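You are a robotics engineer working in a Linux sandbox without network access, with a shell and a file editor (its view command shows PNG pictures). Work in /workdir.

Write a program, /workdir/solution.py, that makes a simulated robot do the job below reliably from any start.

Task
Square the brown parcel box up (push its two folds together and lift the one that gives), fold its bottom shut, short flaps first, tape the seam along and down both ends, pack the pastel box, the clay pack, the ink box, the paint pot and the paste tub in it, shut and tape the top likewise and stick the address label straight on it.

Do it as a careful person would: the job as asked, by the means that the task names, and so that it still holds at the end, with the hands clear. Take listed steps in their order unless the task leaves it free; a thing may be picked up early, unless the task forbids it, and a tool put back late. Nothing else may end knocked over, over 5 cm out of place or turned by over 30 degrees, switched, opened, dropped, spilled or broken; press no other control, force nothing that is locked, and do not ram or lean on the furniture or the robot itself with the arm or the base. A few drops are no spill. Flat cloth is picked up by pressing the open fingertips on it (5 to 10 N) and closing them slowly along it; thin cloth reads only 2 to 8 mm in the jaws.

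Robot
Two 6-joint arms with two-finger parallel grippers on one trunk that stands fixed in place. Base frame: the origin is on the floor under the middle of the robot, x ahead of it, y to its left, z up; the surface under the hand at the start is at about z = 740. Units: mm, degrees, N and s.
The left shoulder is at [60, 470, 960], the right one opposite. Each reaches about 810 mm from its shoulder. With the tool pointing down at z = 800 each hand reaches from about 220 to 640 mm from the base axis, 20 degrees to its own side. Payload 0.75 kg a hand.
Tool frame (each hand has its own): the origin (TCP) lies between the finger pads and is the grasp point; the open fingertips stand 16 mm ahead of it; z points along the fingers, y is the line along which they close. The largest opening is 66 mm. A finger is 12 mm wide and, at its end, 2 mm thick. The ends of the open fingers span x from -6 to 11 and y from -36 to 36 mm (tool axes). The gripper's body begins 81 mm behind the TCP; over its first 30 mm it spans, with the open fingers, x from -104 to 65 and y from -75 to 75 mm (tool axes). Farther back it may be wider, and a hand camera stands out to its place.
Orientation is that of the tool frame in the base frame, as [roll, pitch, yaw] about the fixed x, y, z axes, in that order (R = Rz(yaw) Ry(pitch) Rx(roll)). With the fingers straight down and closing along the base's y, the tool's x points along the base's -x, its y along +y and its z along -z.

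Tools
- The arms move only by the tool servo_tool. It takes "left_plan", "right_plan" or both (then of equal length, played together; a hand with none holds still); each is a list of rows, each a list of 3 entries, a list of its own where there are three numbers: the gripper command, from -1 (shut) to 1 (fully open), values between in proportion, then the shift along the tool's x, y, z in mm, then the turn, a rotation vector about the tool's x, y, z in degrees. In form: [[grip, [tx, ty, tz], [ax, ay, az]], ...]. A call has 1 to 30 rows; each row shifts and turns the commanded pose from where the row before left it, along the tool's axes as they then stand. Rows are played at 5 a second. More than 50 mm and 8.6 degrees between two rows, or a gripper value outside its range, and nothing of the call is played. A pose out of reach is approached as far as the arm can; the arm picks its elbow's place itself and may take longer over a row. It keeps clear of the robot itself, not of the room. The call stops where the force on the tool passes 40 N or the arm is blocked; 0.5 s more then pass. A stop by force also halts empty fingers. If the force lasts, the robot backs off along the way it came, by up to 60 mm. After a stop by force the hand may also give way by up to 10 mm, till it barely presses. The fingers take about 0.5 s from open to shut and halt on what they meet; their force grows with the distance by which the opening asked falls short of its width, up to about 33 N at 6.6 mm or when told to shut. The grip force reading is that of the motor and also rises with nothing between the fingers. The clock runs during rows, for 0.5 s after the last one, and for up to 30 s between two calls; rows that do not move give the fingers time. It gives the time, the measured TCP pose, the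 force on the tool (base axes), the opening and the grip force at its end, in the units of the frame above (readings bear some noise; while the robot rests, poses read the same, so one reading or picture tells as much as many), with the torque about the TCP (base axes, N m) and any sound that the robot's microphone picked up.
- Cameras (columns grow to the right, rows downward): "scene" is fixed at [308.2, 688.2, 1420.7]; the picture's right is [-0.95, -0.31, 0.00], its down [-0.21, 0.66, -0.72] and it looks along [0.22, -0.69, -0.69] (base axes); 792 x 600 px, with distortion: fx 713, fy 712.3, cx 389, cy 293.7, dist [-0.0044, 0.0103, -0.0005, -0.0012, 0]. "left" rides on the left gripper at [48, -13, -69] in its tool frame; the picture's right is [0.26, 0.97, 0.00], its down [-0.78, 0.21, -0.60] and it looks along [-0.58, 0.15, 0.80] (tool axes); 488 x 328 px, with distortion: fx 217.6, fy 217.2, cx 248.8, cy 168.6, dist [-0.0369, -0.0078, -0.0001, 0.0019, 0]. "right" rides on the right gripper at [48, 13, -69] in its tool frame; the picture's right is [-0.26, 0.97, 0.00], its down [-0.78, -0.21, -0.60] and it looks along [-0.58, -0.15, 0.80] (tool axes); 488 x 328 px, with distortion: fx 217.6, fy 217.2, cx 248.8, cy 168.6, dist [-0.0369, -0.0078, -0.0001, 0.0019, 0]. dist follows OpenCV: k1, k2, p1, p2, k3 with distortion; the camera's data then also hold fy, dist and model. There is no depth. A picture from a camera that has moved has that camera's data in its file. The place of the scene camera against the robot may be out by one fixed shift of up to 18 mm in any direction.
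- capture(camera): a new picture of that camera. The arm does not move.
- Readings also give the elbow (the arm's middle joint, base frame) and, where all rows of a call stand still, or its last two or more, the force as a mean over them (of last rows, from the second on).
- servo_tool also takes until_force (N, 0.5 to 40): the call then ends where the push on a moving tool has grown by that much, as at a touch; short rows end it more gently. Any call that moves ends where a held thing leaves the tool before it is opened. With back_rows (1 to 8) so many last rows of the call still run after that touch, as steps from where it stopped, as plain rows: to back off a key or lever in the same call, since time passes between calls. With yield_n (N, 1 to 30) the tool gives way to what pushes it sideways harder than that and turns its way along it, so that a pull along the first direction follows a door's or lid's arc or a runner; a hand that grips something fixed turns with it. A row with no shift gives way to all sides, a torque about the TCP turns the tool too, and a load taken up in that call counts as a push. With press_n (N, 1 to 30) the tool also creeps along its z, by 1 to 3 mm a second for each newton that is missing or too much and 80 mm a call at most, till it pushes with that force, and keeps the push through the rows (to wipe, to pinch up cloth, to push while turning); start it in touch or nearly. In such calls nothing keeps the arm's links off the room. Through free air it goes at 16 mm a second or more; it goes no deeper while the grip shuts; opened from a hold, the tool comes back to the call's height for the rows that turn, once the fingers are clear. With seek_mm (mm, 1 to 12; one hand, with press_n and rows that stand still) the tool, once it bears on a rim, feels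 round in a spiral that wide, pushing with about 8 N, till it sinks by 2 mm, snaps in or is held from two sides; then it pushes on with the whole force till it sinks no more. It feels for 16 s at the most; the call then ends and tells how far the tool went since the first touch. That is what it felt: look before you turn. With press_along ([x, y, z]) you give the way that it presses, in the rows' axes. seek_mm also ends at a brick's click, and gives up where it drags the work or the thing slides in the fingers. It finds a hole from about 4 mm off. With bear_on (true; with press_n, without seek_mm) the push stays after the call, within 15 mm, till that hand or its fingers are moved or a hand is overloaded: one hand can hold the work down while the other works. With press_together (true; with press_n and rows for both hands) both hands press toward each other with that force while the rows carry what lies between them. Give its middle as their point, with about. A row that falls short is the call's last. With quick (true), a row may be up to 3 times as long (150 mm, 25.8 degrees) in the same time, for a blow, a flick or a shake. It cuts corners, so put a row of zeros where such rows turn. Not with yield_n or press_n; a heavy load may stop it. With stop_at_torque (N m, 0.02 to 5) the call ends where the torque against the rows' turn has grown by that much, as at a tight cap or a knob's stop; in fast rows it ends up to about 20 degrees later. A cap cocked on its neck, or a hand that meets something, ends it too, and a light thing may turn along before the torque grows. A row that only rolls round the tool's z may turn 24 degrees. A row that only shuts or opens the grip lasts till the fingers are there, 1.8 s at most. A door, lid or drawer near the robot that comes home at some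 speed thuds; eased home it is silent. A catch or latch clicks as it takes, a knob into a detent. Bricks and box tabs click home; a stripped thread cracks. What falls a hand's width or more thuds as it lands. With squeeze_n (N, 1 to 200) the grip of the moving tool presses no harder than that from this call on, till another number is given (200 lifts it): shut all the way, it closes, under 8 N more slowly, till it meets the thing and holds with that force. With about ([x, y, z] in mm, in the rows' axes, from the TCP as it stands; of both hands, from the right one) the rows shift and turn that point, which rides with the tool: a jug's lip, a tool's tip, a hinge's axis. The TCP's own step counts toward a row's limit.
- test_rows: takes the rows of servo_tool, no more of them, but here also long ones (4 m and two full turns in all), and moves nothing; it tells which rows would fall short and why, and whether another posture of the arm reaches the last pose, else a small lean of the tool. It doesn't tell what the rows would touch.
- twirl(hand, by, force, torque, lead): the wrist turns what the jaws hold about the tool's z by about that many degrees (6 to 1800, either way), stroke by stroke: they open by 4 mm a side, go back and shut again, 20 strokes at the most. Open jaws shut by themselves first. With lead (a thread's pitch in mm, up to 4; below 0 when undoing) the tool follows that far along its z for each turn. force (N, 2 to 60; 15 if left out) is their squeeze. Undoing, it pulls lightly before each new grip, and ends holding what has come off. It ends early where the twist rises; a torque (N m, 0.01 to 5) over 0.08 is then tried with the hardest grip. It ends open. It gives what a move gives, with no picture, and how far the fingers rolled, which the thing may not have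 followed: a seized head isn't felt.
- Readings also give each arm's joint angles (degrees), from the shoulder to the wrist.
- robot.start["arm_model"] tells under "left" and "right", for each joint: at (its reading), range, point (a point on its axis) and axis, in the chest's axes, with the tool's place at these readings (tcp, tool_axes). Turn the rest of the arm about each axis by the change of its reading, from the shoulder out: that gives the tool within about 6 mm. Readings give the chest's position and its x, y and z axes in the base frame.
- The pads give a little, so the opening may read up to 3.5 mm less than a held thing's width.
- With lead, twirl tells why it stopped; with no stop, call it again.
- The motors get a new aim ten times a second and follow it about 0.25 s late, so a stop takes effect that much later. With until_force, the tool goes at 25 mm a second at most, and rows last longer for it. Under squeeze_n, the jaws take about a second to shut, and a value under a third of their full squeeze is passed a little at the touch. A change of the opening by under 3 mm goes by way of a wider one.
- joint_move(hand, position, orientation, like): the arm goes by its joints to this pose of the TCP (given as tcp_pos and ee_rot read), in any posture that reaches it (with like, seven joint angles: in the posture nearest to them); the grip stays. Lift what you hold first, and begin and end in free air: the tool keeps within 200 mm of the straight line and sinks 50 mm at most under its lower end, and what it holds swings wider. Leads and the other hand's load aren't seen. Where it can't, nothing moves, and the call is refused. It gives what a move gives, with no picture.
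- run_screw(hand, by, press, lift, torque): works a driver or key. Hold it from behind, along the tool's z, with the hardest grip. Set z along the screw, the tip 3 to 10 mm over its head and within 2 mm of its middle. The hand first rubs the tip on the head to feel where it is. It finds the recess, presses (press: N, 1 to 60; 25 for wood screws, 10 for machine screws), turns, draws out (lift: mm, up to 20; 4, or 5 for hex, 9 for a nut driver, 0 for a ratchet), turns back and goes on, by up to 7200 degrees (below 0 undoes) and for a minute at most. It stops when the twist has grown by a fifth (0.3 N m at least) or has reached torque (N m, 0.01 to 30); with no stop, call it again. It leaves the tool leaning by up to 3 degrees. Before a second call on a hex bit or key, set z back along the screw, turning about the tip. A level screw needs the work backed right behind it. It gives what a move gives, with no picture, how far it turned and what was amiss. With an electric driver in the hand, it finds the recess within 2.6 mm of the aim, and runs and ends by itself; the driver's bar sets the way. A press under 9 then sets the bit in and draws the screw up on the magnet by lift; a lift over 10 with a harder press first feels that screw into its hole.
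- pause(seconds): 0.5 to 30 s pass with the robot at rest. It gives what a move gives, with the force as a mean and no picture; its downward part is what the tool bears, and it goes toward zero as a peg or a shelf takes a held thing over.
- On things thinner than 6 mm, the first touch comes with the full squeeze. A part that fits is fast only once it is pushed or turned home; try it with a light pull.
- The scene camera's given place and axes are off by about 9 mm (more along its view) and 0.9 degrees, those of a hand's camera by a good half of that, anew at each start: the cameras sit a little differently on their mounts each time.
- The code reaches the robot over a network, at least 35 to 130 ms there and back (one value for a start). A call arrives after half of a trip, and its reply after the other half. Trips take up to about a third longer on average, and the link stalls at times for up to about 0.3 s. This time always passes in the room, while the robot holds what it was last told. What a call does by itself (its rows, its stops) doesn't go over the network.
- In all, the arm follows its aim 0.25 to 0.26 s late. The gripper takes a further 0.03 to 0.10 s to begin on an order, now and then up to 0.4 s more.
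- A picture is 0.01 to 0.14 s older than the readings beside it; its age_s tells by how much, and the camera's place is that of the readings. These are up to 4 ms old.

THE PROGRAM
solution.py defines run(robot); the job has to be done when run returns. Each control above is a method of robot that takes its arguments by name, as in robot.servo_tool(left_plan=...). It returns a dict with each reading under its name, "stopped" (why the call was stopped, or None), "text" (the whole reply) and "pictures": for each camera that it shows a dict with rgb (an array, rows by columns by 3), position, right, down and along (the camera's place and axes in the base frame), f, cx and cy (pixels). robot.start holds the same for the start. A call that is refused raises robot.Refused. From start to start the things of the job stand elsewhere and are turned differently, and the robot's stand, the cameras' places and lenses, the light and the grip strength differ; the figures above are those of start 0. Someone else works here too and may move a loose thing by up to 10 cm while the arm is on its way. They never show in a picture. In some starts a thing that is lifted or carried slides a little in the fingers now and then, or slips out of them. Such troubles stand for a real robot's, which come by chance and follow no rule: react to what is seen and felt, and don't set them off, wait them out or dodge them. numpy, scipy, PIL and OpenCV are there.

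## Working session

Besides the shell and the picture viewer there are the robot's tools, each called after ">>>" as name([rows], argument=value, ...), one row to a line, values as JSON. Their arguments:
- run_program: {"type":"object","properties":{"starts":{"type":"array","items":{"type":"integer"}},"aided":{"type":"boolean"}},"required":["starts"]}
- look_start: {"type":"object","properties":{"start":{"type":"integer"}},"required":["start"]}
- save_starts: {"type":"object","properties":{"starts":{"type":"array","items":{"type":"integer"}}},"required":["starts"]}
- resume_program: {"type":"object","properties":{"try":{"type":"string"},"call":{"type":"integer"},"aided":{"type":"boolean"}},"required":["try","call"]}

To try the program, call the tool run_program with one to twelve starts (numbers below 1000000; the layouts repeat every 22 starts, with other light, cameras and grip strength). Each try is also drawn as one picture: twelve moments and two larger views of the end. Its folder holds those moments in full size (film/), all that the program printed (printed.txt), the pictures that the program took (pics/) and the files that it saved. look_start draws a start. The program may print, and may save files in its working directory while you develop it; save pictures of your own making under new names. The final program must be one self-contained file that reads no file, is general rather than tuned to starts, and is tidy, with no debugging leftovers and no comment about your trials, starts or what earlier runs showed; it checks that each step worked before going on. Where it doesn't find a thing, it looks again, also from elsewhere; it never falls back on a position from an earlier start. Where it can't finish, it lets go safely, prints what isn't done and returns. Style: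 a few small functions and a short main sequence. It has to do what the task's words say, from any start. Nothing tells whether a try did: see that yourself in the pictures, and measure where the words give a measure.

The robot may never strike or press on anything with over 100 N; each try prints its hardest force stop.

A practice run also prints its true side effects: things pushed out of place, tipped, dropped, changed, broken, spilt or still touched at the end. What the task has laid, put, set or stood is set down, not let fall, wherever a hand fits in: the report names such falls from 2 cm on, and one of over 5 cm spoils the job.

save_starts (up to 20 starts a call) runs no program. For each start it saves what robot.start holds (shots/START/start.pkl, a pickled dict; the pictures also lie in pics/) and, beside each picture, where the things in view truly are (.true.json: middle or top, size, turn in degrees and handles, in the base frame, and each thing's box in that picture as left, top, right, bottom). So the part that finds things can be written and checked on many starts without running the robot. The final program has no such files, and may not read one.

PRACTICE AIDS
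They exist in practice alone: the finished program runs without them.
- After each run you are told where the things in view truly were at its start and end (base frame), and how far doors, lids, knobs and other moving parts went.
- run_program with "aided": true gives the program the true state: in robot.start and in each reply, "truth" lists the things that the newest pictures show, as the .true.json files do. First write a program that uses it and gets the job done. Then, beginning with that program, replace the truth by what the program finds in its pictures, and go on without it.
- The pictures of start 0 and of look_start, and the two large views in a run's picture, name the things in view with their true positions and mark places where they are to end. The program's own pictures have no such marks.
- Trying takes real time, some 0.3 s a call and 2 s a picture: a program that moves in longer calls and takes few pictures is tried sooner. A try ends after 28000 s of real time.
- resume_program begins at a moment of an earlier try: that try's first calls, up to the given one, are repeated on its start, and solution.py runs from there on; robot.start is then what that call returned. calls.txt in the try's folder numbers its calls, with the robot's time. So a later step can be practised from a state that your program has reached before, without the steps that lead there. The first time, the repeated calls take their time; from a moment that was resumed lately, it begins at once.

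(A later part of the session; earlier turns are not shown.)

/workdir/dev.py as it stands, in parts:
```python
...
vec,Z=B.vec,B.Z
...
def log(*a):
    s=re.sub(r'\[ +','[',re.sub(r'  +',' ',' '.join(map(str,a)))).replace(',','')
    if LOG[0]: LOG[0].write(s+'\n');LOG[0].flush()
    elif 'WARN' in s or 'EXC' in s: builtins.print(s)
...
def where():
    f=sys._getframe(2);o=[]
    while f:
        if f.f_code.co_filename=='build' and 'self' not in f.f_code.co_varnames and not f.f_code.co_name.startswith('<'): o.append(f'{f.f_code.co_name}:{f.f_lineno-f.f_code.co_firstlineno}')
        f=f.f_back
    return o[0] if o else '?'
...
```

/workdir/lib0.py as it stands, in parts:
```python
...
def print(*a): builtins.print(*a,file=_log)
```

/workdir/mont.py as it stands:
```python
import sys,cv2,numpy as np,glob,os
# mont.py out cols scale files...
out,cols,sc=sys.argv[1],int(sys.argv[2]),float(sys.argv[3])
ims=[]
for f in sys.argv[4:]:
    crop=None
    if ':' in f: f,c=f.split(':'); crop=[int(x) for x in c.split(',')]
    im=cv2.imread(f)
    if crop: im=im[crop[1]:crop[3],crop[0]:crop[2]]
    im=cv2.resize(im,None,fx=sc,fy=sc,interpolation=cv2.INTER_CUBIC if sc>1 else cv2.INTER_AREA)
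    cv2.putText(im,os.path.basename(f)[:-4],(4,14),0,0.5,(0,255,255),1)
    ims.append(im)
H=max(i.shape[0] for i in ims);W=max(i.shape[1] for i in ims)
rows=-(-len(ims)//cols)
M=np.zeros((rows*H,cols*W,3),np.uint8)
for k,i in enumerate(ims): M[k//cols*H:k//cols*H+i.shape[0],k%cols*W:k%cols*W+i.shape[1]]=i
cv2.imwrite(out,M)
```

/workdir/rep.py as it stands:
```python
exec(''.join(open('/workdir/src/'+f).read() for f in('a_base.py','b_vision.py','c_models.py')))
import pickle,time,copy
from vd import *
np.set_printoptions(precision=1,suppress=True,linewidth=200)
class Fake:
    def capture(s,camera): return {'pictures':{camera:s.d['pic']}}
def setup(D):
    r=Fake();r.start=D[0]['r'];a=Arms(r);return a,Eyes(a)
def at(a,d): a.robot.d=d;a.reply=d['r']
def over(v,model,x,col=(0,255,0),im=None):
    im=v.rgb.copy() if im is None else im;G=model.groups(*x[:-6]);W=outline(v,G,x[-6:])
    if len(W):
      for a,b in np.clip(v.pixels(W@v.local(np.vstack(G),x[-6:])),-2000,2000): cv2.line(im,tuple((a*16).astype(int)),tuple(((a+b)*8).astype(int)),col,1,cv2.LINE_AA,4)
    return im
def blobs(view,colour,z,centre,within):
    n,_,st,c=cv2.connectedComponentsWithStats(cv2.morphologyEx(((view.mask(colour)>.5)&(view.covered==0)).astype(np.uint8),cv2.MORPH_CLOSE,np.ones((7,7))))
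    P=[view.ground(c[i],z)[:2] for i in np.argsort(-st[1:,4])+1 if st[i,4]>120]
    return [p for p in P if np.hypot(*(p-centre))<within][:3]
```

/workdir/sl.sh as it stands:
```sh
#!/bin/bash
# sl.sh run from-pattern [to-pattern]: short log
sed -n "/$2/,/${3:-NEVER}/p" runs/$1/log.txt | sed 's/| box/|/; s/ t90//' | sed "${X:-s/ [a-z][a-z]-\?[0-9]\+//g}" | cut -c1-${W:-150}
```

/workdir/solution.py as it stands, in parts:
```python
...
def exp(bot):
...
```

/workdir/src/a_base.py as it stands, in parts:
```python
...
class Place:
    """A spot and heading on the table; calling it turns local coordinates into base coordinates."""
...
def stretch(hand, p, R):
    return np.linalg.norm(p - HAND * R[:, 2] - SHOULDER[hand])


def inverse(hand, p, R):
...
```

```bash
cd /workdir; ls runs/083_start9/pics | tr '\n' ' ' | cut -c1-1500; echo; ls runs/083_start0/ov | grep UPT; ls runs/083_start12/ov | grep -i 'UPT\|orange'; W=170 ./sl.sh 083_start12 "up_the_far_end" "== turn_over" | head -70
```

```text
000_left.json 000_left.png 000_right.json 000_right.png 000_scene.json 000_scene.png 001_left.json 001_left.png 002_right.json 002_right.png 008_right.json 008_right.png 013_left.json 013_left.png 014_right.json 014_right.png 018_left.json 018_left.png 019_right.json 019_right.png 024_left.json 024_left.png 025_right.json 025_right.png 041_left.json 041_left.png 042_right.json 042_right.png 070_left.json 070_left.png 071_right.json 071_right.png 089_left.json 089_left.png 090_right.json 090_right.png 106_left.json 106_left.png 107_right.json 107_right.png 123_left.json 123_left.png 124_right.json 124_right.png 143_left.json 143_left.png 144_right.json 144_right.png 170_left.json 170_left.png 173_right.json 173_right.png 179_right.json 179_right.png 189_left.json 189_left.png 191_left.json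 191_left.png 252_left.json 252_left.png 253_right.json 253_right.png 269_left.json 269_left.png 270_right.json 270_right.png 275_left.json 275_left.png 282_left.json 282_left.png 295_left.json 295_left.png 298_left.json 298_left.png 314_left.json 314_left.png 319_left.json 319_left.png 335_left.json 335_left.png 341_left.json 341_left.png 358_left.json 358_left.png 361_left.json 361_left.png 377_left.json 377_left.png 378_right.json 378_right.png 390_left.json 390_left.png 391_right.json 391_right.png 406_scene.json 406_scene.png 

190_UPTURNED_BOX.jpg
191_UPTURNED_BOX.jpg
145_orange.jpg
147_orange.jpg
#148 up_the_far_end:2 t312 r:[590 -142 1051] e[2 0 0] F[-3 0 -4] w22 |[472 20 866] y143
#149 up_the_far_end:3 t313 r:[580 -134 1046] e[4 -1 -4] F[10 4 -3] w22 |[472 20 866] y143
#150 up_the_far_end:4 t314 r:[575 -133 1046] e[10 -9 -5] F[11 2 -4] w22 l:[394 -25 919] e[2 0 11] F[1 -3 19] w50 |[472 20 866] y143
 #151 heard: rip
#151 up_the_far_end:7 t316 r:[571 -128 1057] e[-5 7 3] F[-2 -6 -5] w23 |[472 20 866] y143
#152 up_the_far_end:7 t318 r:[566 -128 1049] e[4 -3 1] F[12 0 -4] w23 |[472 20 866] y143
#153 up_the_far_end:7 t319 r:[563 -126 1057] e[4 -4 -2] F[6 -3 -8] w23 |[472 20 866] y143
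 #154 heard: rip
#154 up_the_far_end:7 t320 r:[562 -125 1075] e[2 -3 3] F[-2 -7 -8] w23 |[472 20 866] y143
#155 up_the_far_end:10 t321 r:[553 -119 1077] e[12 -12 -3] F[12 3 -2] w23 |[472 20 866] y143
#156 up_the_far_end:10 t322 r:[553 -120 1080] e[12 -13 -4] F[1 -2 -8] w23 |[472 20 866] y143
#157 up_the_far_end:10 t323 r:[553 -120 1087] e[11 -13 -2] F[-1 -4 -8] w23 |[472 20 866] y143
#158 up_the_far_end:10 t324 r:[553 -120 1090] e[11 -13 -2] F[-2 -5 -7] w23 |[472 20 866] y143
#159 up_the_far_end:10 t324 r:[553 -119 1095] e[11 -13 -1] F[-5 -6 -7] w23 |[472 20 866] y143
#160 up_the_far_end:10 t325 r:[553 -119 1100] e[11 -13 -1] F[-4 -4 -7] w23 |[472 20 866] y143
 #161 heard: rip
#161 up_the_far_end:10 t326 r:[549 -114 1107] e[7 -8 3] F[-4 -5 -7] w23 |[472 20 866] y143
#162 up_the_far_end:10 t327 r:[548 -114 1110] e[6 -7 2] F[-6 -4 -5] w23 |[472 20 866] y143
#163 up_the_far_end:10 t327 r:[542 -106 1112] e[0 0 0] F[-7 -4 -8] w22 |[472 20 866] y143
 #164 heard: rip
#164 up_the_far_end:14 t329 r:[542 -106 1108] e[0 0 10] F[8 5 4] w22 l:[394 -24 919] e[2 1 11] F[3 -6 20] w49 |[472 20 866] y143
#165 along_the_seam:5 t330 r:[544 -105 1107] e[1 -4 -1] F[-5 -3 2] w22 |[472 20 866] y143
#166 along_the_seam:5 t331 r:[532 -97 1110] e[6 -11 1] F[7 3 7] w22 |[472 21 866] y143
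 #167 heard: rip
#167 along_the_seam:5 t333 r:[508 -76 1112] e[6 -9 1] F[6 3 8] w22 |[472 21 866] y143
 #168 heard: rip
#168 along_the_seam:5 t334 r:[490 -63 1112] e[5 -9 0] F[6 4 6] w22 |[472 21 866] y143
#169 along_the_seam:7 t339 l:[435 16 957] e[1 1 2] F[-2 1 0] w34 |[469 25 866] y142
#170 along_the_seam:8 t341 l:[437 20 926] e[4 6 18] F[-6 7 33] w34 |[467 23 866] y142
 #171 heard: rip
#171 along_the_seam:10 t343 r:[447 -28 1113] e[1 -5 0] F[3 2 2] w22 |[466 21 866] y142
 #172 heard: rip
#172 along_the_seam:10 t345 r:[425 -14 1113] e[2 -7 0] F[0 -2 -1] w22 |[466 21 866] y142
 #173 heard: rip
#173 along_the_seam:10 t346 r:[404 7 1113] e[4 -5 0] F[-1 -5 1] w22 |[466 21 866] y142
 #174 heard: rip
#174 along_the_seam:10 t348 r:[380 24 1113] e[4 -6 0] F[-2 -5 0] w22 |[466 21 866] y142
#175 along_the_seam:13 t349 r:[361 41 1118] e[2 -2 5] F[-3 -7 -8] w22 |[466 21 866] y142
#176 along_the_seam:13 t350 r:[355 46 1118] e[3 -1 5] F[-2 -7 -7] w22 |[466 21 866] y142
#177 along_the_seam:13 t351 r:[349 51 1118] e[3 -2 5] F[-3 -7 -8] w22 |[466 21 866] y142
#178 along_the_seam:13 t352 r:[343 55 1118] e[3 -2 5] F[-3 -8 -8] w22 |[466 21 866] y142
#179 along_the_seam:13 t352 r:[336 60 1118] e[3 -2 5] F[-3 -7 -8] w22 |[466 21 866] y142
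#180 along_the_seam:13 t353 r:[331 66 1118] e[4 -1 5] F[-2 -7 -8] w22 |[466 21 866] y142
#181 along_the_seam:13 t354 r:[325 71 1120] e[4 -1 6] F[-2 -7 -8] w22 |[466 20 866] y142
#182 along_the_seam:13 t355 r:[318 76 1119] e[4 -1 6] F[-2 -8 -8] w22 |[466 20 866] y142
 WARN down_the_near_end:3 {'right reach': (0 29)}
#183 down_the_near_end:3 t362 r:[225 143 1067] e[2 0 9] F[1 2 -2] w22 |[466 20 866] y142
 WARN down_the_near_end:3 {'right reach': (-3 0)}
#184 down_the_near_end:3 t363 r:[222 145 1061] e[3 0 5] F[0 2 -3] w22 |[466 20 866] y142
 WARN down_the_near_end:5 {'right reach': (-3 0)}
#185 down_the_near_end:5 t364 r:[214 150 1045] e[2 -1 16] F[1 0 -2] w22 |[466 20 866] y142
 WARN down_the_near_end:5 {'right reach': (0 0)}
#186 down_the_near_end:5 t365 r:[208 145 1031] e[2 0 12] F[-1 12 -4] w22 |[466 20 866] y142
#187 down_the_near_end:6 t366 r:[221 137 1024] e[1 2 8] F[-1 14 -4] w22 l:[435 17 926] e[2 3 18] F[-1 2 35] w34 |[466 20 866] y142
#188 down_the_near_end:8 t368 r:[227 132 1031] e[5 -1 14] F[-3 16 -4] w23 |[466 20 866] y142
 #189 heard: rip
#189 down_the_near_end:8 t369 r:[232 127 1028] e[1 2 16] F[-5 16 -4] w23 |[466 19 866] y142
 #190 heard: rip
#190 down_the_near_end:8 t370 r:[235 124 1013] e[0 3 15] F[-6 16 -4] w24 |[466 19 866] y142
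#191 down_the_near_end:8 t372 r:[236 123 1004] e[-3 5 16] F[-5 15 -5] w24 |[466 19 866] y142
 #192 heard: snap
#192 down_the_near_end:11 t373 r:[246 113 1015] e[-3 4 14] F[-4 14 -5] w24 |[466 19 866] y142
#193 down_the_near_end:15 t374 r:[245 129 1034] e[3 1 13] F[0 -10 -6] w24 l:[434 16 926] e[2 3 18] F[-7 5 31] w33 |[466 19 866] y142
 TEXT clock: 375.8 / left_tcp_pos: [440.5 30.4 932.8] / left_ee_rot: [162.1 31.6 30.2] / left_contact_force: [-1.9 2.4 0.9] / left_wrist_torque: [0.12 0.04 -0.07] / left_
#194 down_the_near_end:16 t376 r:[256 122 967] e[0 0 0] F[-2 -5 -6] w24 l:[437 20 928] e[0 0 0] F[-2 2 1] w34 |[481 25 866] y149
EXC Trouble('stopped in row 4 (right hand): the force on the tool passed its limit at 40 N (the readings are from after the stop); the commanded pose is now the measured 
```

```bash
cd /workdir; ls runs/083_start12/pics | tail -4; python3 mont.py v/a.png 3 1.0 runs/083_start9/pics/252_left.png runs/083_start9/pics/253_right.png runs/083_start9/pics/191_left.png runs/083_start0/ov/19?_UPT*.jpg "$(ls runs/083_start12/pics/*scene.png | tail -1):250,50,738,378"
```

```text
178_left.json
178_left.png
229_scene.json
229_scene.png
```

View /workdir/v/a.png

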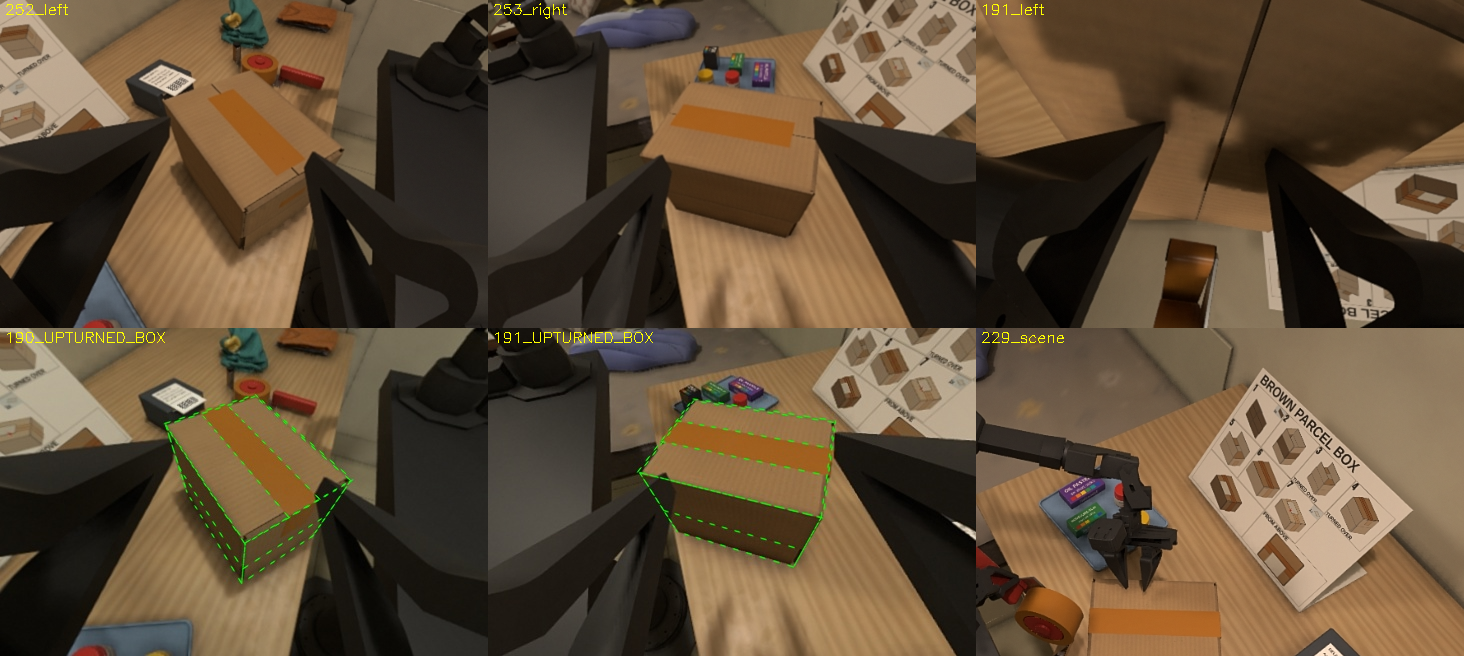

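```bash
cd /workdir; python3 mont.py v/a.png 3 1.0 runs/083_start9/pics/269_left.png runs/083_start9/pics/270_right.png runs/083_start9/pics/390_left.png runs/083_start9/pics/406_scene.png:250,100,738,428 runs/083_start0/ov/2??_OPEN*.jpg
```

```text
(no output)
```

View /workdir/v/a.png

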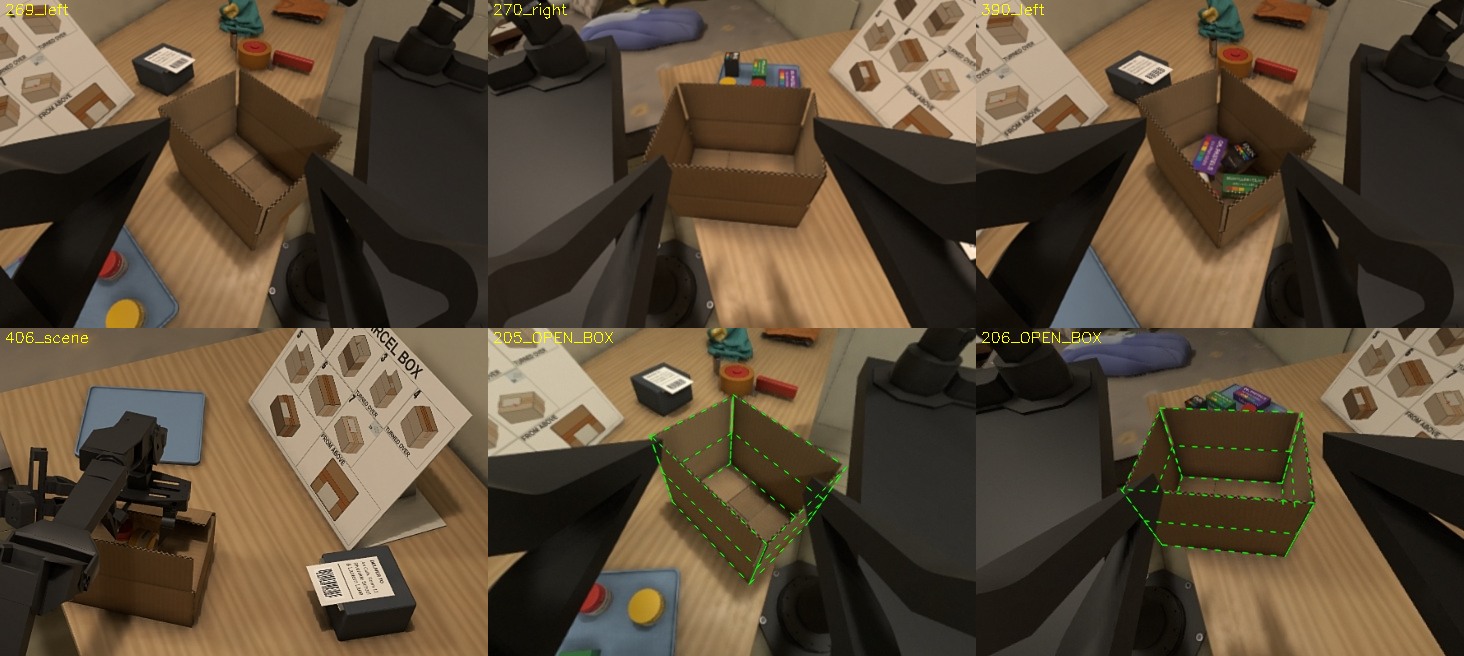

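```bash
cd /workdir; grep TEXT runs/083_start12/log.txt | cut -c1-1500; tail -8 runs/083_start12/calls.txt | cut -c1-400; ls runs/083_start12/film; python3 mont.py v/a.png 2 1.2 runs/083_start12/film/1[01]*.png; python3 mont.py v/b.png 2 3 runs/083_start9/pics/269_left.png:200,120,360,260 runs/083_start9/pics/252_left.png:200,120,360,260
```

```text
 TEXT clock: 375.8 / left_tcp_pos: [440.5 30.4 932.8] / left_ee_rot: [162.1 31.6 30.2] / left_contact_force: [-1.9 2.4 0.9] / left_wrist_torque: [0.12 0.04 -0.07] / left_width: 33.6 / left_finger_force: 0.0 / left_joint angles: [37.7 44.5 0.0 52.6 36.0 78.7 -113.1] / left_elbow: [258.7 315.0 1134.4] / right_tcp_pos: [239.7 125.9 976.3] / right_ee_rot: [-128.0 26.3 -94.6] / right_contact_force: [-1.7 -5.3
188 367.6 s servo_tool
189 368.7 s servo_tool
190 370.3 s servo_tool
191 371.5 s servo_tool
192 372.9 s servo_tool
193 374.5 s servo_tool
194 375.8 s servo_tool
195 375.8 s capture
00_0s.png
01_25s.png
02_66s.png
03_88s.png
04_105s.png
05_130s.png
06_162s.png
07_195s.png
08_232s.png
09_277s.png
10_345s.png
11_376s.png
```

View /workdir/v/a.png

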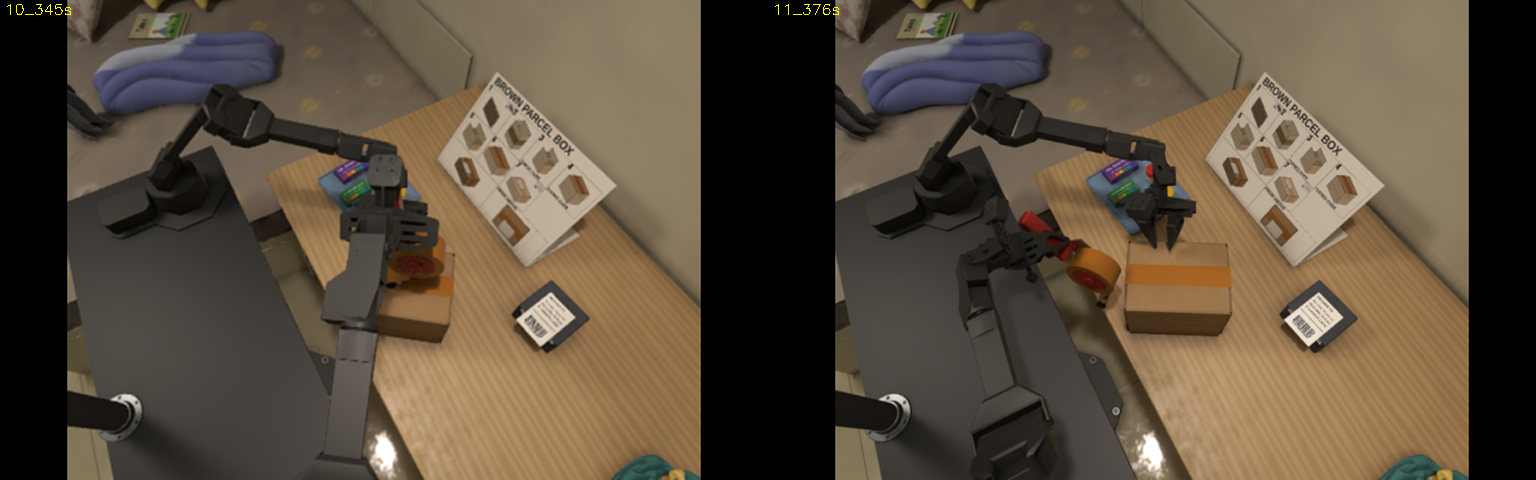

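View /workdir/v/b.png

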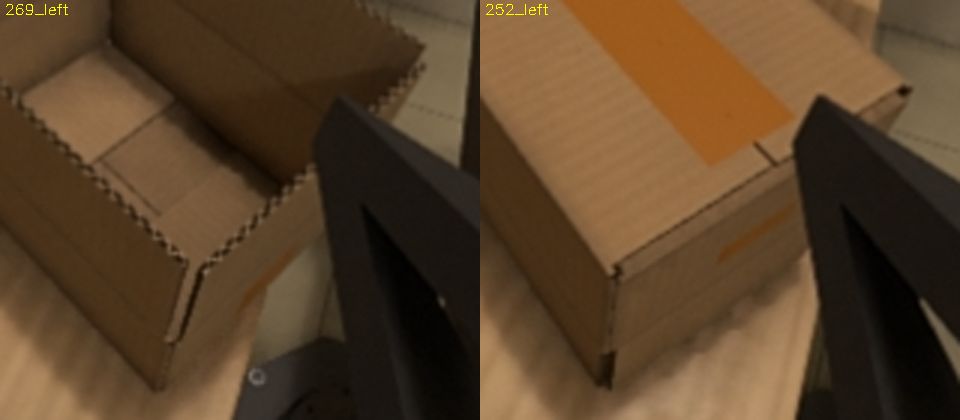

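```bash
cd /workdir; cat > t.py <<'E'
import dev,pickle
from build import *
R=Rotation.from_euler('xyz',[-128,26.3,-94.6],degrees=True).as_matrix();p=vec(239.7,125.9,976.3)
print(inverse('right',p,R),stretch('right',p,R))
box=Place(412,-50,-38)
class A: 
    def hold(*a):pass
class Bo: box=box;arm={'right':A()}
for top in (176,95):
  r=Roller(Bo,top);r.sits(50,-10,-1)
  for u,z,l in((128,-46,-6),(128,-46,-15),(128,-46,-25),(128,0,-6),(100,0,-6),(40,0,3),(-80,0,8),(-110,0,12),(-110,0,30),(-110,0,50),(-125,-10,56),(-125,-48,56),(-125,-48,44),(-145,-48,50),(-150,-42,35),(-155,-35,20),(-155,40,0)):
    t=r.to(u,z,l);print(top,u,z,l,t.p+16*t.R[:,2],inverse('right',t.p,t.R),round(stretch('right',t.p,t.R)))
E
python3 t.py
```

```text
[ 88.1  46.   51.5 -57.2  72.2  29.3] 568.7689148301362
176 128 -46 -6 [ 563.8 -141.6 1049.7] [ 25.8  24.8  64.   24.7  58.4 -30.9] 543
176 128 -46 -15 [ 585.5 -158.6 1040. ] [ 20.4  31.   56.4  33.7  65.8 -32.9] 559
176 128 -46 -25 [ 607.9 -176.  1024.3] [ 15.3  39.7  46.3  42.   74.2 -32. ] 578
176 128 0 -6 [ 563.8 -141.6 1095.7] [ 25.8  26.   53.1  22.7  67.2 -26.6] 566
176 100 0 -6 [ 541.8 -124.4 1095.7] [ 28.8  22.9  58.1  21.2  64.3 -24.2] 556
176 40 0 3 [ 471.9  -69.8 1101. ] [ 42.8  15.5  68.2   4.3  56.4 -11.4] 533
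176 -80 0 8 [ 364.5   14.1 1102. ] [ 62.7  16.   67.6 -15.2  58.5  11.3] 534
176 -110 0 12 [ 330.7   40.6 1101.8] [ 69.5  18.9  63.6 -22.9  62.4  17.3] 544
176 -110 0 30 [ 285.8   75.6 1089.6] [ 81.2  28.5  54.4 -42.6  73.2  21.9] 563
176 -110 0 50 [ 242.2  109.7 1056.3] [ 90.3  43.4  41.7 -59.7  84.4  19.5] 585
176 -125 -10 56 [ 219.3  127.5 1032.8] [ 93.4  53.   30.9 -64.4  89.1  16.2] 597
176 -125 -48 56 [219.3 127.5 994.8] [ 93.4  52.3  39.5 -64.7  85.7  23.3] 588
176 -125 -48 44 [ 242.5  109.5 1020.3] [ 89.3  40.8  50.9 -56.2  78.2  27.8] 570
176 -145 -48 50 [ 214.6  131.2 1008.3] [ 93.1  51.1  36.4 -60.2  85.5  23. ] 591
176 -150 -42 35 [ 242.6  109.4 1041.1] [ 87.6  37.3  50.  -48.8  76.3  27.5] 572
176 -155 -35 20 [ 274.9   84.1 1063.6] [ 80.   26.6  60.1 -35.6  66.3  27.3] 552
176 -155 40 0 [ 325.8   44.3 1139.7] [66.  19.1 55.2 -9.7 66.8 14.7] 562
95 128 -46 -6 [ 563.8 -141.6  968.7] [ 25.8  26.6  76.6  29.9  45.5 -39.3] 510
95 128 -46 -15 [ 585.5 -158.6  959. ] [ 20.4  32.6  69.3  38.7  54.1 -42.7] 530
95 128 -46 -25 [ 607.9 -176.   943.3] [ 15.3  40.9  59.5  45.9  63.7 -42.8] 553
95 128 0 -6 [ 563.8 -141.6 1014.7] [ 25.8  25.   70.2  26.7  52.5 -34.3] 527
95 100 0 -6 [ 541.8 -124.4 1014.7] [ 28.8  22.6  74.2  25.3  49.9 -31.6] 517
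95 40 0 3 [ 471.9  -69.8 1020. ] [ 42.8  15.9  83.1   5.5  41.1 -13.1] 491
95 -80 0 8 [ 364.5   14.1 1021. ] [ 62.7  16.3  82.6 -18.9  43.8  17. ] 492
95 -110 0 12 [ 330.7   40.6 1020.8] [ 69.5  19.   79.  -27.5  48.4  25.3] 503
95 -110 0 30 [ 285.8   75.6 1008.6] [ 81.2  28.6  69.6 -47.1  62.3  33.6] 529
95 -110 0 50 [242.2 109.7 975.3] [ 90.3  44.5  55.3 -61.8  77.2  32.4] 562
95 -125 -10 56 [219.3 127.5 951.8] [ 93.4  53.7  45.  -65.3  82.8  29.7] 580
95 -125 -48 56 [219.3 127.5 913.8] [ 93.4  56.1  47.7 -66.   80.6  34.4] 575
95 -125 -48 44 [242.5 109.5 939.3] [ 89.3  43.9  60.9 -59.2  71.1  39.3] 550
95 -145 -48 50 [214.6 131.2 927.3] [ 93.1  53.4  47.7 -61.8  78.9  34.9] 575
95 -150 -42 35 [242.6 109.4 960.1] [ 87.6  39.   62.6 -52.5  67.2  39.1] 546
95 -155 -35 20 [274.9  84.1 982.6] [ 80.   27.9  73.5 -40.8  54.7  37.8] 519
95 -155 40 0 [ 325.8   44.3 1058.7] [ 66.   16.7  74.4 -11.7  50.3  18.3] 516
```

```bash
cd /workdir; grep -l "spot\|pastel" t*.py srch.py; ls -t t*.py srch.py | head -3; grep -l differential_evolution *.py; W=150 X='s/ |.*//' ./sl.sh 083_start9 "== pack" "== to_sh" | grep -v "fit \(paint\|paste\|clay\).*" | grep "pack_good\|heard" | head -40
```

```text
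t.py
t10.py
t9.py
t3.py
t4.py
#247 pack_good:9 t514 l:[397 0 944] e[-2 -1 -1] F[5 -7 0] w51
#248 pack_good:10 t516 l:[398 1 946] e[0 0 0] F[1 -3 -3] w51
#249 pack_good:11 t519 l:[414 -15 775] e[1 -1 2] F[-3 3 1] w51
#250 pack_good:12 t520 l:[414 -17 757] e[2 -2 3] F[-4 5 3] w51
#251 pack_good:13 t521 l:[415 -17 756] e[2 -2 2] F[-3 4 1] w64
#252 pack_good:14 t525 l:[400 2 939] e[1 1 1] F[1 -1 -2] w64
#264 pack_good:9 t545 l:[338 23 951] e[-2 -2 1] F[-5 4 -2] w40
#265 pack_good:10 t546 l:[343 27 948] e[3 2 -1] F[8 -9 1] w40
#266 pack_good:10 t547 l:[342 26 949] e[2 1 0] F[0 1 -2] w40
#267 pack_good:11 t551 l:[317 25 777] e[3 1 0] F[2 -1 0] w40
#268 pack_good:12 t552 l:[317 23 762] e[3 -2 5] F[-5 7 8] w40
#269 pack_good:13 t553 l:[318 21 759] e[4 -3 2] F[2 0 2] w53
#270 pack_good:14 t556 l:[342 24 950] e[2 -1 7] F[-6 7 -2] w53
#284 pack_good:9 t580 l:[363 -1 976] e[-1 0 2] F[-6 6 -2] w41
#285 pack_good:10 t581 l:[366 1 973] e[3 1 -1] F[0 -2 2] w41
#286 pack_good:10 t582 l:[364 1 971] e[1 1 -3] F[4 -5 -1] w41
#287 pack_good:11 t585 l:[359 -19 807] e[5 -1 5] F[-1 0 0] w41
#288 pack_good:12 t587 l:[352 -27 798] e[-2 -9 15] F[-3 4 17] w41
#289 pack_good:13 t588 l:[353 -19 781] e[0 -1 -2] F[1 0 1] w54
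#290 pack_good:14 t591 l:[366 -1 968] e[3 0 1] F[1 -2 -3] w54
#305 pack_good:9 t618 l:[371 56 968] e[-3 -2 3] F[-2 1 1] w38
#306 pack_good:10 t619 l:[377 61 961] e[3 2 -4] F[-1 4 0] w38
#307 pack_good:10 t620 l:[376 61 965] e[2 2 0] F[1 -2 -2] w38
#308 pack_good:11 t623 l:[371 82 794] e[2 0 1] F[0 -1 1] w38
#309 pack_good:12 t624 l:[371 82 778] e[2 0 5] F[-2 2 8] w38
#310 pack_good:13 t625 l:[372 81 774] e[3 -1 1] F[0 -2 2] w52
#311 pack_good:14 t629 l:[377 61 961] e[3 2 3] F[2 -5 0] w52
#324 pack_good:9 t656 l:[406 45 958] e[-2 -2 1] F[-4 7 0] w43
#325 pack_good:10 t657 l:[412 49 956] e[4 2 -2] F[5 -10 0] w43
#326 pack_good:10 t658 l:[408 48 958] e[0 1 1] F[7 -12 1] w43
#327 pack_good:11 t661 l:[429 61 791] e[2 -1 5] F[-1 0 5] w43
#328 pack_good:12 t663 l:[433 60 786] e[6 -2 21] F[-8 7 20] w44
#329 pack_good:13 t664 l:[431 62 770] e[3 0 5] F[-1 0 8] w58
#330 pack_good:14 t667 l:[411 48 951] e[3 1 1] F[1 -1 -2] w58
```

```bash
cd /workdir; cat t10.py; echo ------; cat t9.py | head -60; python3 mont.py v/a.png 2 3 runs/083_start9/pics/377_left.png:170,60,350,260 runs/083_start9/pics/378_right.png:150,60,350,260
```

```text
from rep import *
res=[];ims=[]
def parts(hx,hy,d,top,x,y,length,width,slant,high):
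    return drum(d, top - .2, top, hx, hy), cuboid(length, width, 58-high, high) @ Rz(slant).T + (x, y, 0)
for n in (0,2,7,9,12,14,21,33):
    D=data(f'080_start{n}');a,e=setup(D)
    tb=D[-1]['T']['box'];tg=D[-1]['T']['red tape gun']
    e.state,e.cov=pickle.load(open('cal.pkl','rb'))[n][:2]
    off=e.state[36:38]-tb['centre'][:2]
    for i in (11,12):
        at(a,D[i]);v=e.snap('right')
        pl=Place(*(vec(*tg['centre'][:2])+off),tg['yaw'])
        m=Model(lambda *s:[pl.carry(g) for g in parts(*s)],'red',.2,.3)
        s0,c0=e.state.copy(),e.cov.copy()
        x=e.fit(v,m,[(38,11,72,56,-88,-17,130,24,0,43)] if i==11 else None,(5,5,4,1,5,4,8,2,3,2))
        print(n,i,off,x,round(e.last.quality,2))
        if n in(0,9): ims.append(over(v,m,e.last.x))
mont(ims,2,1.3)
------
from srch import *
L=[((677,-245),-107),((705,-191),-78),((617,-337),-100),((721,-197),-86),((692,-167),-68),((679,-130),-90),((623,-315),-120),((687,-177),-62),((679,-180),-90)]
for c,yaw in L:
    h=yaw+90;d=V(cosd(h),sind(h),0);g=V(*c,815)-57*d;o=[]
    for p in (15,25):
      for s in(1,-1):
        R=frame(d*cosd(p)-Z*sind(p),y=s*Z);m,q=marg('right',(g,R));m2,q2=marg('right',(g-110*d+20*Z,R));o.append(f'{q[3:].round()} {q2[3:].round()}')
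    pr(c,yaw,*o)
for psi in(-32,-15,0):
  S=Rz(psi);O=V(401,-27,740)
  for v in(-41,41):
    for p in (25,40):
      g=O+S@V(-57,v,98);pr(psi,v,p,[(round(marg('right',(g,frame(S[:,0]*cosd(p)-Z*sind(p),y=s*Z)))[0]),marg('right',(g,frame(S[:,0]*cosd(p)-Z*sind(p),y=s*Z)))[1][3:].round()) for s in(1,-1)])
```

View /workdir/v/a.png

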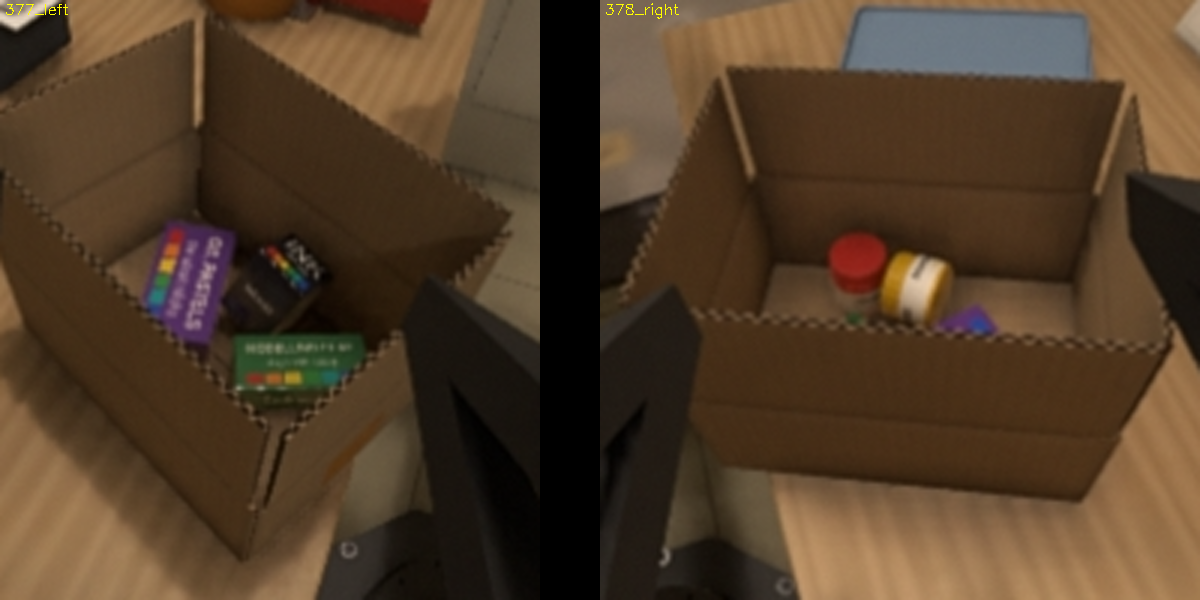

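```bash
cd /workdir; cat t4.py | head -70
```

```text
from common import *
import builtins,itertools,sys
from scipy.optimize import differential_evolution
pr=builtins.print
def hull(w):
    P=[]
    def box(x,y,z,n=(3,3,2)): P.extend(itertools.product(np.linspace(*x,n[0]),np.linspace(*y,n[1]),np.linspace(*z,n[2])))
    for t in (0,.2,.4,.7,1):
        for k in(-1,1): P.extend((x,k*(w/2+3+2+19*t),16-58*t) for x in(-6-16*t,6+24*t))
    box((-20,20),(-76,76),(-98,-72),(2,7,2));box((37,59),(-24,-2),(-80,-58),(2,2,2));box((20,65),(-24,10),(-111,-80),(2,2,2));box((-104,-35),(-22,22),(-135,-100),(8,2,2))
    P.extend((32*cosd(a),32*sind(a),z) for a in range(0,360,45) for z in range(-220,-99,12))
    return np.array(P,float)
def walls(P,top=172):
    d=np.minimum(110-abs(P[...,0]),80-abs(P[...,1]))
    return np.where(P[...,2]>top,np.hypot(P[...,2]-top,np.maximum(d,0)),d).min(-1)
IT=[(100,52,22,0),(85,40,28,0),(42,42,55,0),(40,40,46,1),(46,46,36,1)]
H=[hull(i[1]) for i in IT]
def outline(l,w,h,rd):
    if rd: B=[(l/2*cosd(a),l/2*sind(a)) for a in range(0,360,30)]
    else: B=[(x,y) for x in np.linspace(-l/2,l/2,6) for y in(-w/2,w/2)]+[(-l/2,0),(l/2,0)]
    return np.array([(x,y,z) for x,y in B for z in(0,h)])
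OL=[outline(*i) for i in IT]
def sdf(P,it,c,a):
    l,w,h,rd=it;q=(P-c)@Rz(a)
    d=np.c_[np.hypot(q[:,0],q[:,1])-l/2,q[:,2]-h] if rd else np.c_[abs(q[:,0])-l/2,abs(q[:,1])-w/2,q[:,2]-h]
    return (np.linalg.norm(np.maximum(d,0),axis=1)+np.minimum(d.max(1),0)).min()
R0=np.diag([1.,-1,-1]);S=Rz(-30);O=V(390,5,740);DROP=8;ON={}
def one(i,x,placed,det=False):
    u,v,a,p,r=x;it=IT[i];T=Rz(a)@Rx(r);R=T@Ry(p)@R0;depth=[12,14,16,16,14][i]
    z0=7+(IT[ON[i]][2] if i in ON else 0);c=V(u,v,z0+max(DROP,it[1]/2*abs(sind(r))));tipp=c+T@V(0,0,it[2]-depth);tcp=tipp-14*R[:,2]
    Q=tcp+H[i]@R.T;B=c+OL[i]@T.T
    cl=[walls(Q),walls(B)+2,606-reach('left',O+S@(tcp+100*Z),S@R)]
    for j,(cj,aj) in enumerate(placed):
        if ON.get(i)==j: q=(c-cj)@Rz(aj);cl+=[min(50-abs(q[0]),26-abs(q[1]))-6]
        else: cl+=[sdf(Q,IT[j],cj,aj)+2,sdf(B,IT[j],cj,aj)+2]
    if det: pr(i,np.round(x),'tcp',tcp,np.round(cl))
    return min(cl),(V(u,v,z0),a)
def cost(x,det=False):
    placed=[];c=[]
    for i in range(5):
        m,pl=one(i,x[5*i:5*i+5],placed,det);placed.append(pl);c.append(m)
    c=np.array(c);return np.log(np.exp(-c/1.5).sum())*1.5

XS=[(52,-20,126,27,0),(-60,-28,46,31,0),(-3,-49,90,20,0),(-33,46,-87,26,0),(28,53,-105,30,0)]
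for i,(u,v,a,p,r) in enumerate(XS):
    it=IT[i];T=Rz(a);R=T@Ry(p)@R0;o=''
    for dz in (0,15,30,50,80,110,150,180):
        best=[]
        for du in np.arange(-60,61,3):
            for dv in np.arange(-60,61,3):
                c=V(du,dv,15+dz);tcp=c+V(0,0,it[2]-[12,14,16,16,14][i])-14*R[:,2]
                m=min(walls(tcp+H[i]@R.T),walls(c+OL[i]@T.T));best.append((min(m,25)-.06*np.hypot(du-u,dv-v),du,dv,m))
        b=max(best);o+=f' {dz}:({b[1]},{b[2]}) {b[3]:.0f}'
    pr(i,o)
```

```bash
cd /workdir; cat > opt.py <<'E'
import dev,sys,itertools
from build import *
from scipy.optimize import minimize
def hull(w):
    P=[]
    def box(x,y,z,n=(3,3,2)): P.extend(itertools.product(np.linspace(*x,n[0]),np.linspace(*y,n[1]),np.linspace(*z,n[2])))
    for t in (0,.2,.4,.7,1):
        for k in(-1,1): P.extend((x,k*(w/2+5+2+19*t),16-58*t) for x in(-6-16*t,6+24*t))
    box((-20,20),(-76,76),(-98,-72),(2,7,2));box((37,59),(-24,-2),(-80,-58),(2,2,2));box((20,65),(-24,10),(-111,-80),(2,2,2));box((-104,-35),(-22,22),(-135,-100),(8,2,2))
    P.extend((32*cos(a),32*sin(a),z) for a in range(0,360,45) for z in range(-220,-99,12))
    return np.array(P,float)
def walls(P,top=172):
    d=np.minimum(110-abs(P[...,0]),80-abs(P[...,1]))+np.clip((P[...,2]-90)/20,0,4)
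    return np.where(P[...,2]>top,np.hypot(P[...,2]-top,np.maximum(d,0)),d).min(-1)
IT=[(100,52,22,0),(85,40,28,0),(42,42,55,0),(40,40,46,1),(46,46,36,1)]
H=[hull(i[1]) for i in IT]
def outl(l,w,h,rd):
    if rd: B=[(l/2*cos(a),l/2*sin(a)) for a in range(0,360,30)]
    else: B=[(x,y) for x in np.linspace(-l/2,l/2,6) for y in(-w/2,w/2)]+[(-l/2,0),(l/2,0)]
    return np.array([(x,y,z) for x,y in B for z in(0,h)])
OL=[outl(*i) for i in IT]
def sdf(P,it,c,a):
    l,w,h,rd=it;q=(P-c)@Rz(a)
    d=np.c_[np.hypot(q[:,0],q[:,1])-l/2,q[:,2]-h] if rd else np.c_[abs(q[:,0])-l/2,abs(q[:,1])-w/2,q[:,2]-h]
    return (np.linalg.norm(np.maximum(d,0),axis=1)+np.minimum(d.max(1),0)).min()
ON={1:0} if sys.argv[1]=='s' else {};DEPTH=[12,14,16,16,14];S=PACKING.R;O=PACKING.origin
def one(i,x,placed,det=False):
    u,v,a,p,off=x;it=IT[i];T=Rz(a);R=T@Ry(p)@UPRIGHT
    z0=7+(IT[ON[i]][2] if i in ON else 0);c=vec(u,v,z0);tipp=c+T@vec(off,0,it[2]-DEPTH[i]);tcp=tipp-14*R[:,2]
    Q=tcp+H[i]@R.T;B=c+OL[i]@T.T;q=inverse('left',O+S@(tcp+60*Z),S@R)
    cl=[walls(Q)+1,walls(B)+1,616-stretch('left',O+S@(tcp+100*Z),S@R),(q-LOWEST).min()+4,(HIGHEST-q).min()+4,p-3,50-p,(22 if i<2 else .1)+15-abs(off)*(1 if i<2 else 30)]
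    for j,(cj,aj) in enumerate(placed):
        if ON.get(i)==j: q=(c-cj)@Rz(aj);cl+=[min(50-abs(q[0]),26-abs(q[1]))-3]
        else: cl+=[sdf(Q,IT[j],cj,aj)+2,sdf(B,IT[j],cj,aj)-3]
    if det: print(i,np.round(x),np.round(cl))
    return cl,(c,a)
def cost(x,det=False):
    placed=[];c=[]
    for i in range(5):
        m,pl=one(i,x[5*i:5*i+5],placed,det);placed.append(pl);c+=m
    c=np.array(c);m=c.min();return np.log(np.exp(-(c-m)/1.5).sum())*1.5-m
rng=np.random.default_rng(int(sys.argv[2]));import time;t0=time.time();res=[]
while time.time()-t0<100:
    x=[];placed=[]
    for i in range(5):
        C=[vec(rng.uniform(-80,80),rng.uniform(-55,55),rng.uniform(-180,180),rng.uniform(15,35),0) for _ in range(250)]
        if i in ON: C=[np.r_[x[:2]+rng.normal(size=2)*6,c[2:]] for c in C]
        b=max(C,key=lambda c:min(12,min(one(i,c,placed)[0]))+np.hypot(*c[:2])/8);x=np.r_[x,b];placed.append(one(i,b,placed)[1])
    r=minimize(cost,x,method='L-BFGS-B',options=dict(maxiter=60,eps=1e-2));res.append((r.fun,r.x))
res.sort(key=lambda r:r[0]);print(len(res),[round(r[0],1) for r in res[:8]])
for f,x in res[:2]: print(f);cost(x,True)
E
(python3 opt.py s 1 > o1.txt & python3 opt.py n 2 > o2.txt; wait); cat o1.txt o2.txt
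```

```text
7 [np.float64(-6.6), np.float64(-5.0), np.float64(-4.3), np.float64(-2.0), np.float64(-1.1), np.float64(1.2), np.float64(6.7)]
-6.61068428895562
0 [  27.   19. -141.   19.   -2.] [ 9. 10. 68. 61. 28. 16. 31. 35.]
1 [  29.   20. -130.   17.   -1.] [11. 16. 48. 58. 26. 14. 33. 36. 22.]
2 [-48. -30.  44.  26.   0.] [12. 22. 54. 61. 27. 23. 24. 15. 33. 14. 21. 22.]
3 [-50.  50. -58.  30.  -0.] [11. 11. 33. 49. 19. 27. 20. 15. 28. 24. 13. 38. 11. 27.]
4 [ 64. -35. 134.  28.   0.] [10. 23. 81. 37. 30. 25. 22. 15. 19. 13.  9. 16. 12. 57. 36. 97.]
-4.993553067341456
0 [-25.  17. -40.  17.  -1.] [ 8. 12. 27. 45.  9. 14. 33. 36.]
1 [-36.  26. -46.  24.  -1.] [11. 11. 18. 38. 14. 21. 26. 36. 22.]
2 [ 56. -19. 139.  17.  -0.] [11. 25. 55. 55. 28. 14. 33. 15. 33. 11. 33. 32.]
3 [ 31.  50. -95.  25.   0.] [ 8. 11. 16. 36. 13. 22. 25. 15. 16. 13.  7. 23. 10. 23.]
4 [-56. -37.  53.  29.  -0.] [ 9. 21. 75. 68. 29. 26. 21. 15. 16.  9.  9. 12. 14. 59. 25. 77.]
7 [np.float64(-5.1), np.float64(-4.9), np.float64(-1.5), np.float64(-0.9), np.float64(-0.6), np.float64(0.9), np.float64(3.6)]
-5.087517370641723
0 [ 10. -19.  46.  22.  -4.] [ 8.  8. 20. 39. 13. 19. 28. 33.]
1 [-57.  29. -43.  26.  -1.] [10.  8. 33. 48. 11. 23. 24. 36. 27. 10.]
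2 [ 71. -41. 136.  36.  -0.] [12. 10. 96. 28. 33. 33. 14. 15. 28.  9. 38. 74.]
3 [  57.   52. -125.   31.    0.] [ 8. 10. 44. 55. 22. 28. 19. 13. 25. 10. 40. 57. 10. 42.]
4 [-78. -35.  40.  33.  -0.] [  9.  11.  68.  57.  26.  30.  17.  12.  11.  10.  14.  14.  39.  94.  41. 114.]
-4.900757109033919
0 [ 10. -17.  48.  21.  -5.] [ 8. 10. 23. 41. 15. 18. 29. 32.]
1 [-58.  29. -43.  28.  -3.] [10.  8. 30. 46. 10. 25. 22. 34. 27.  9.]
2 [  72.   42. -135.   36.    0.] [11.  9. 48. 57. 23. 33. 14. 14. 30. 11. 47. 58.]
3 [ 57. -50. 134.  40.   0.] [  8.  12. 119.  20.  35.  37.  10.  14.  17.   8.  21.  72.  10.  41.]
4 [-78. -34.  40.  33.  -0.] [  8.  11.  68.  57.  27.  30.  17.  13.  12.  10.  13.  14.  40. 116.  44.  90.]
```

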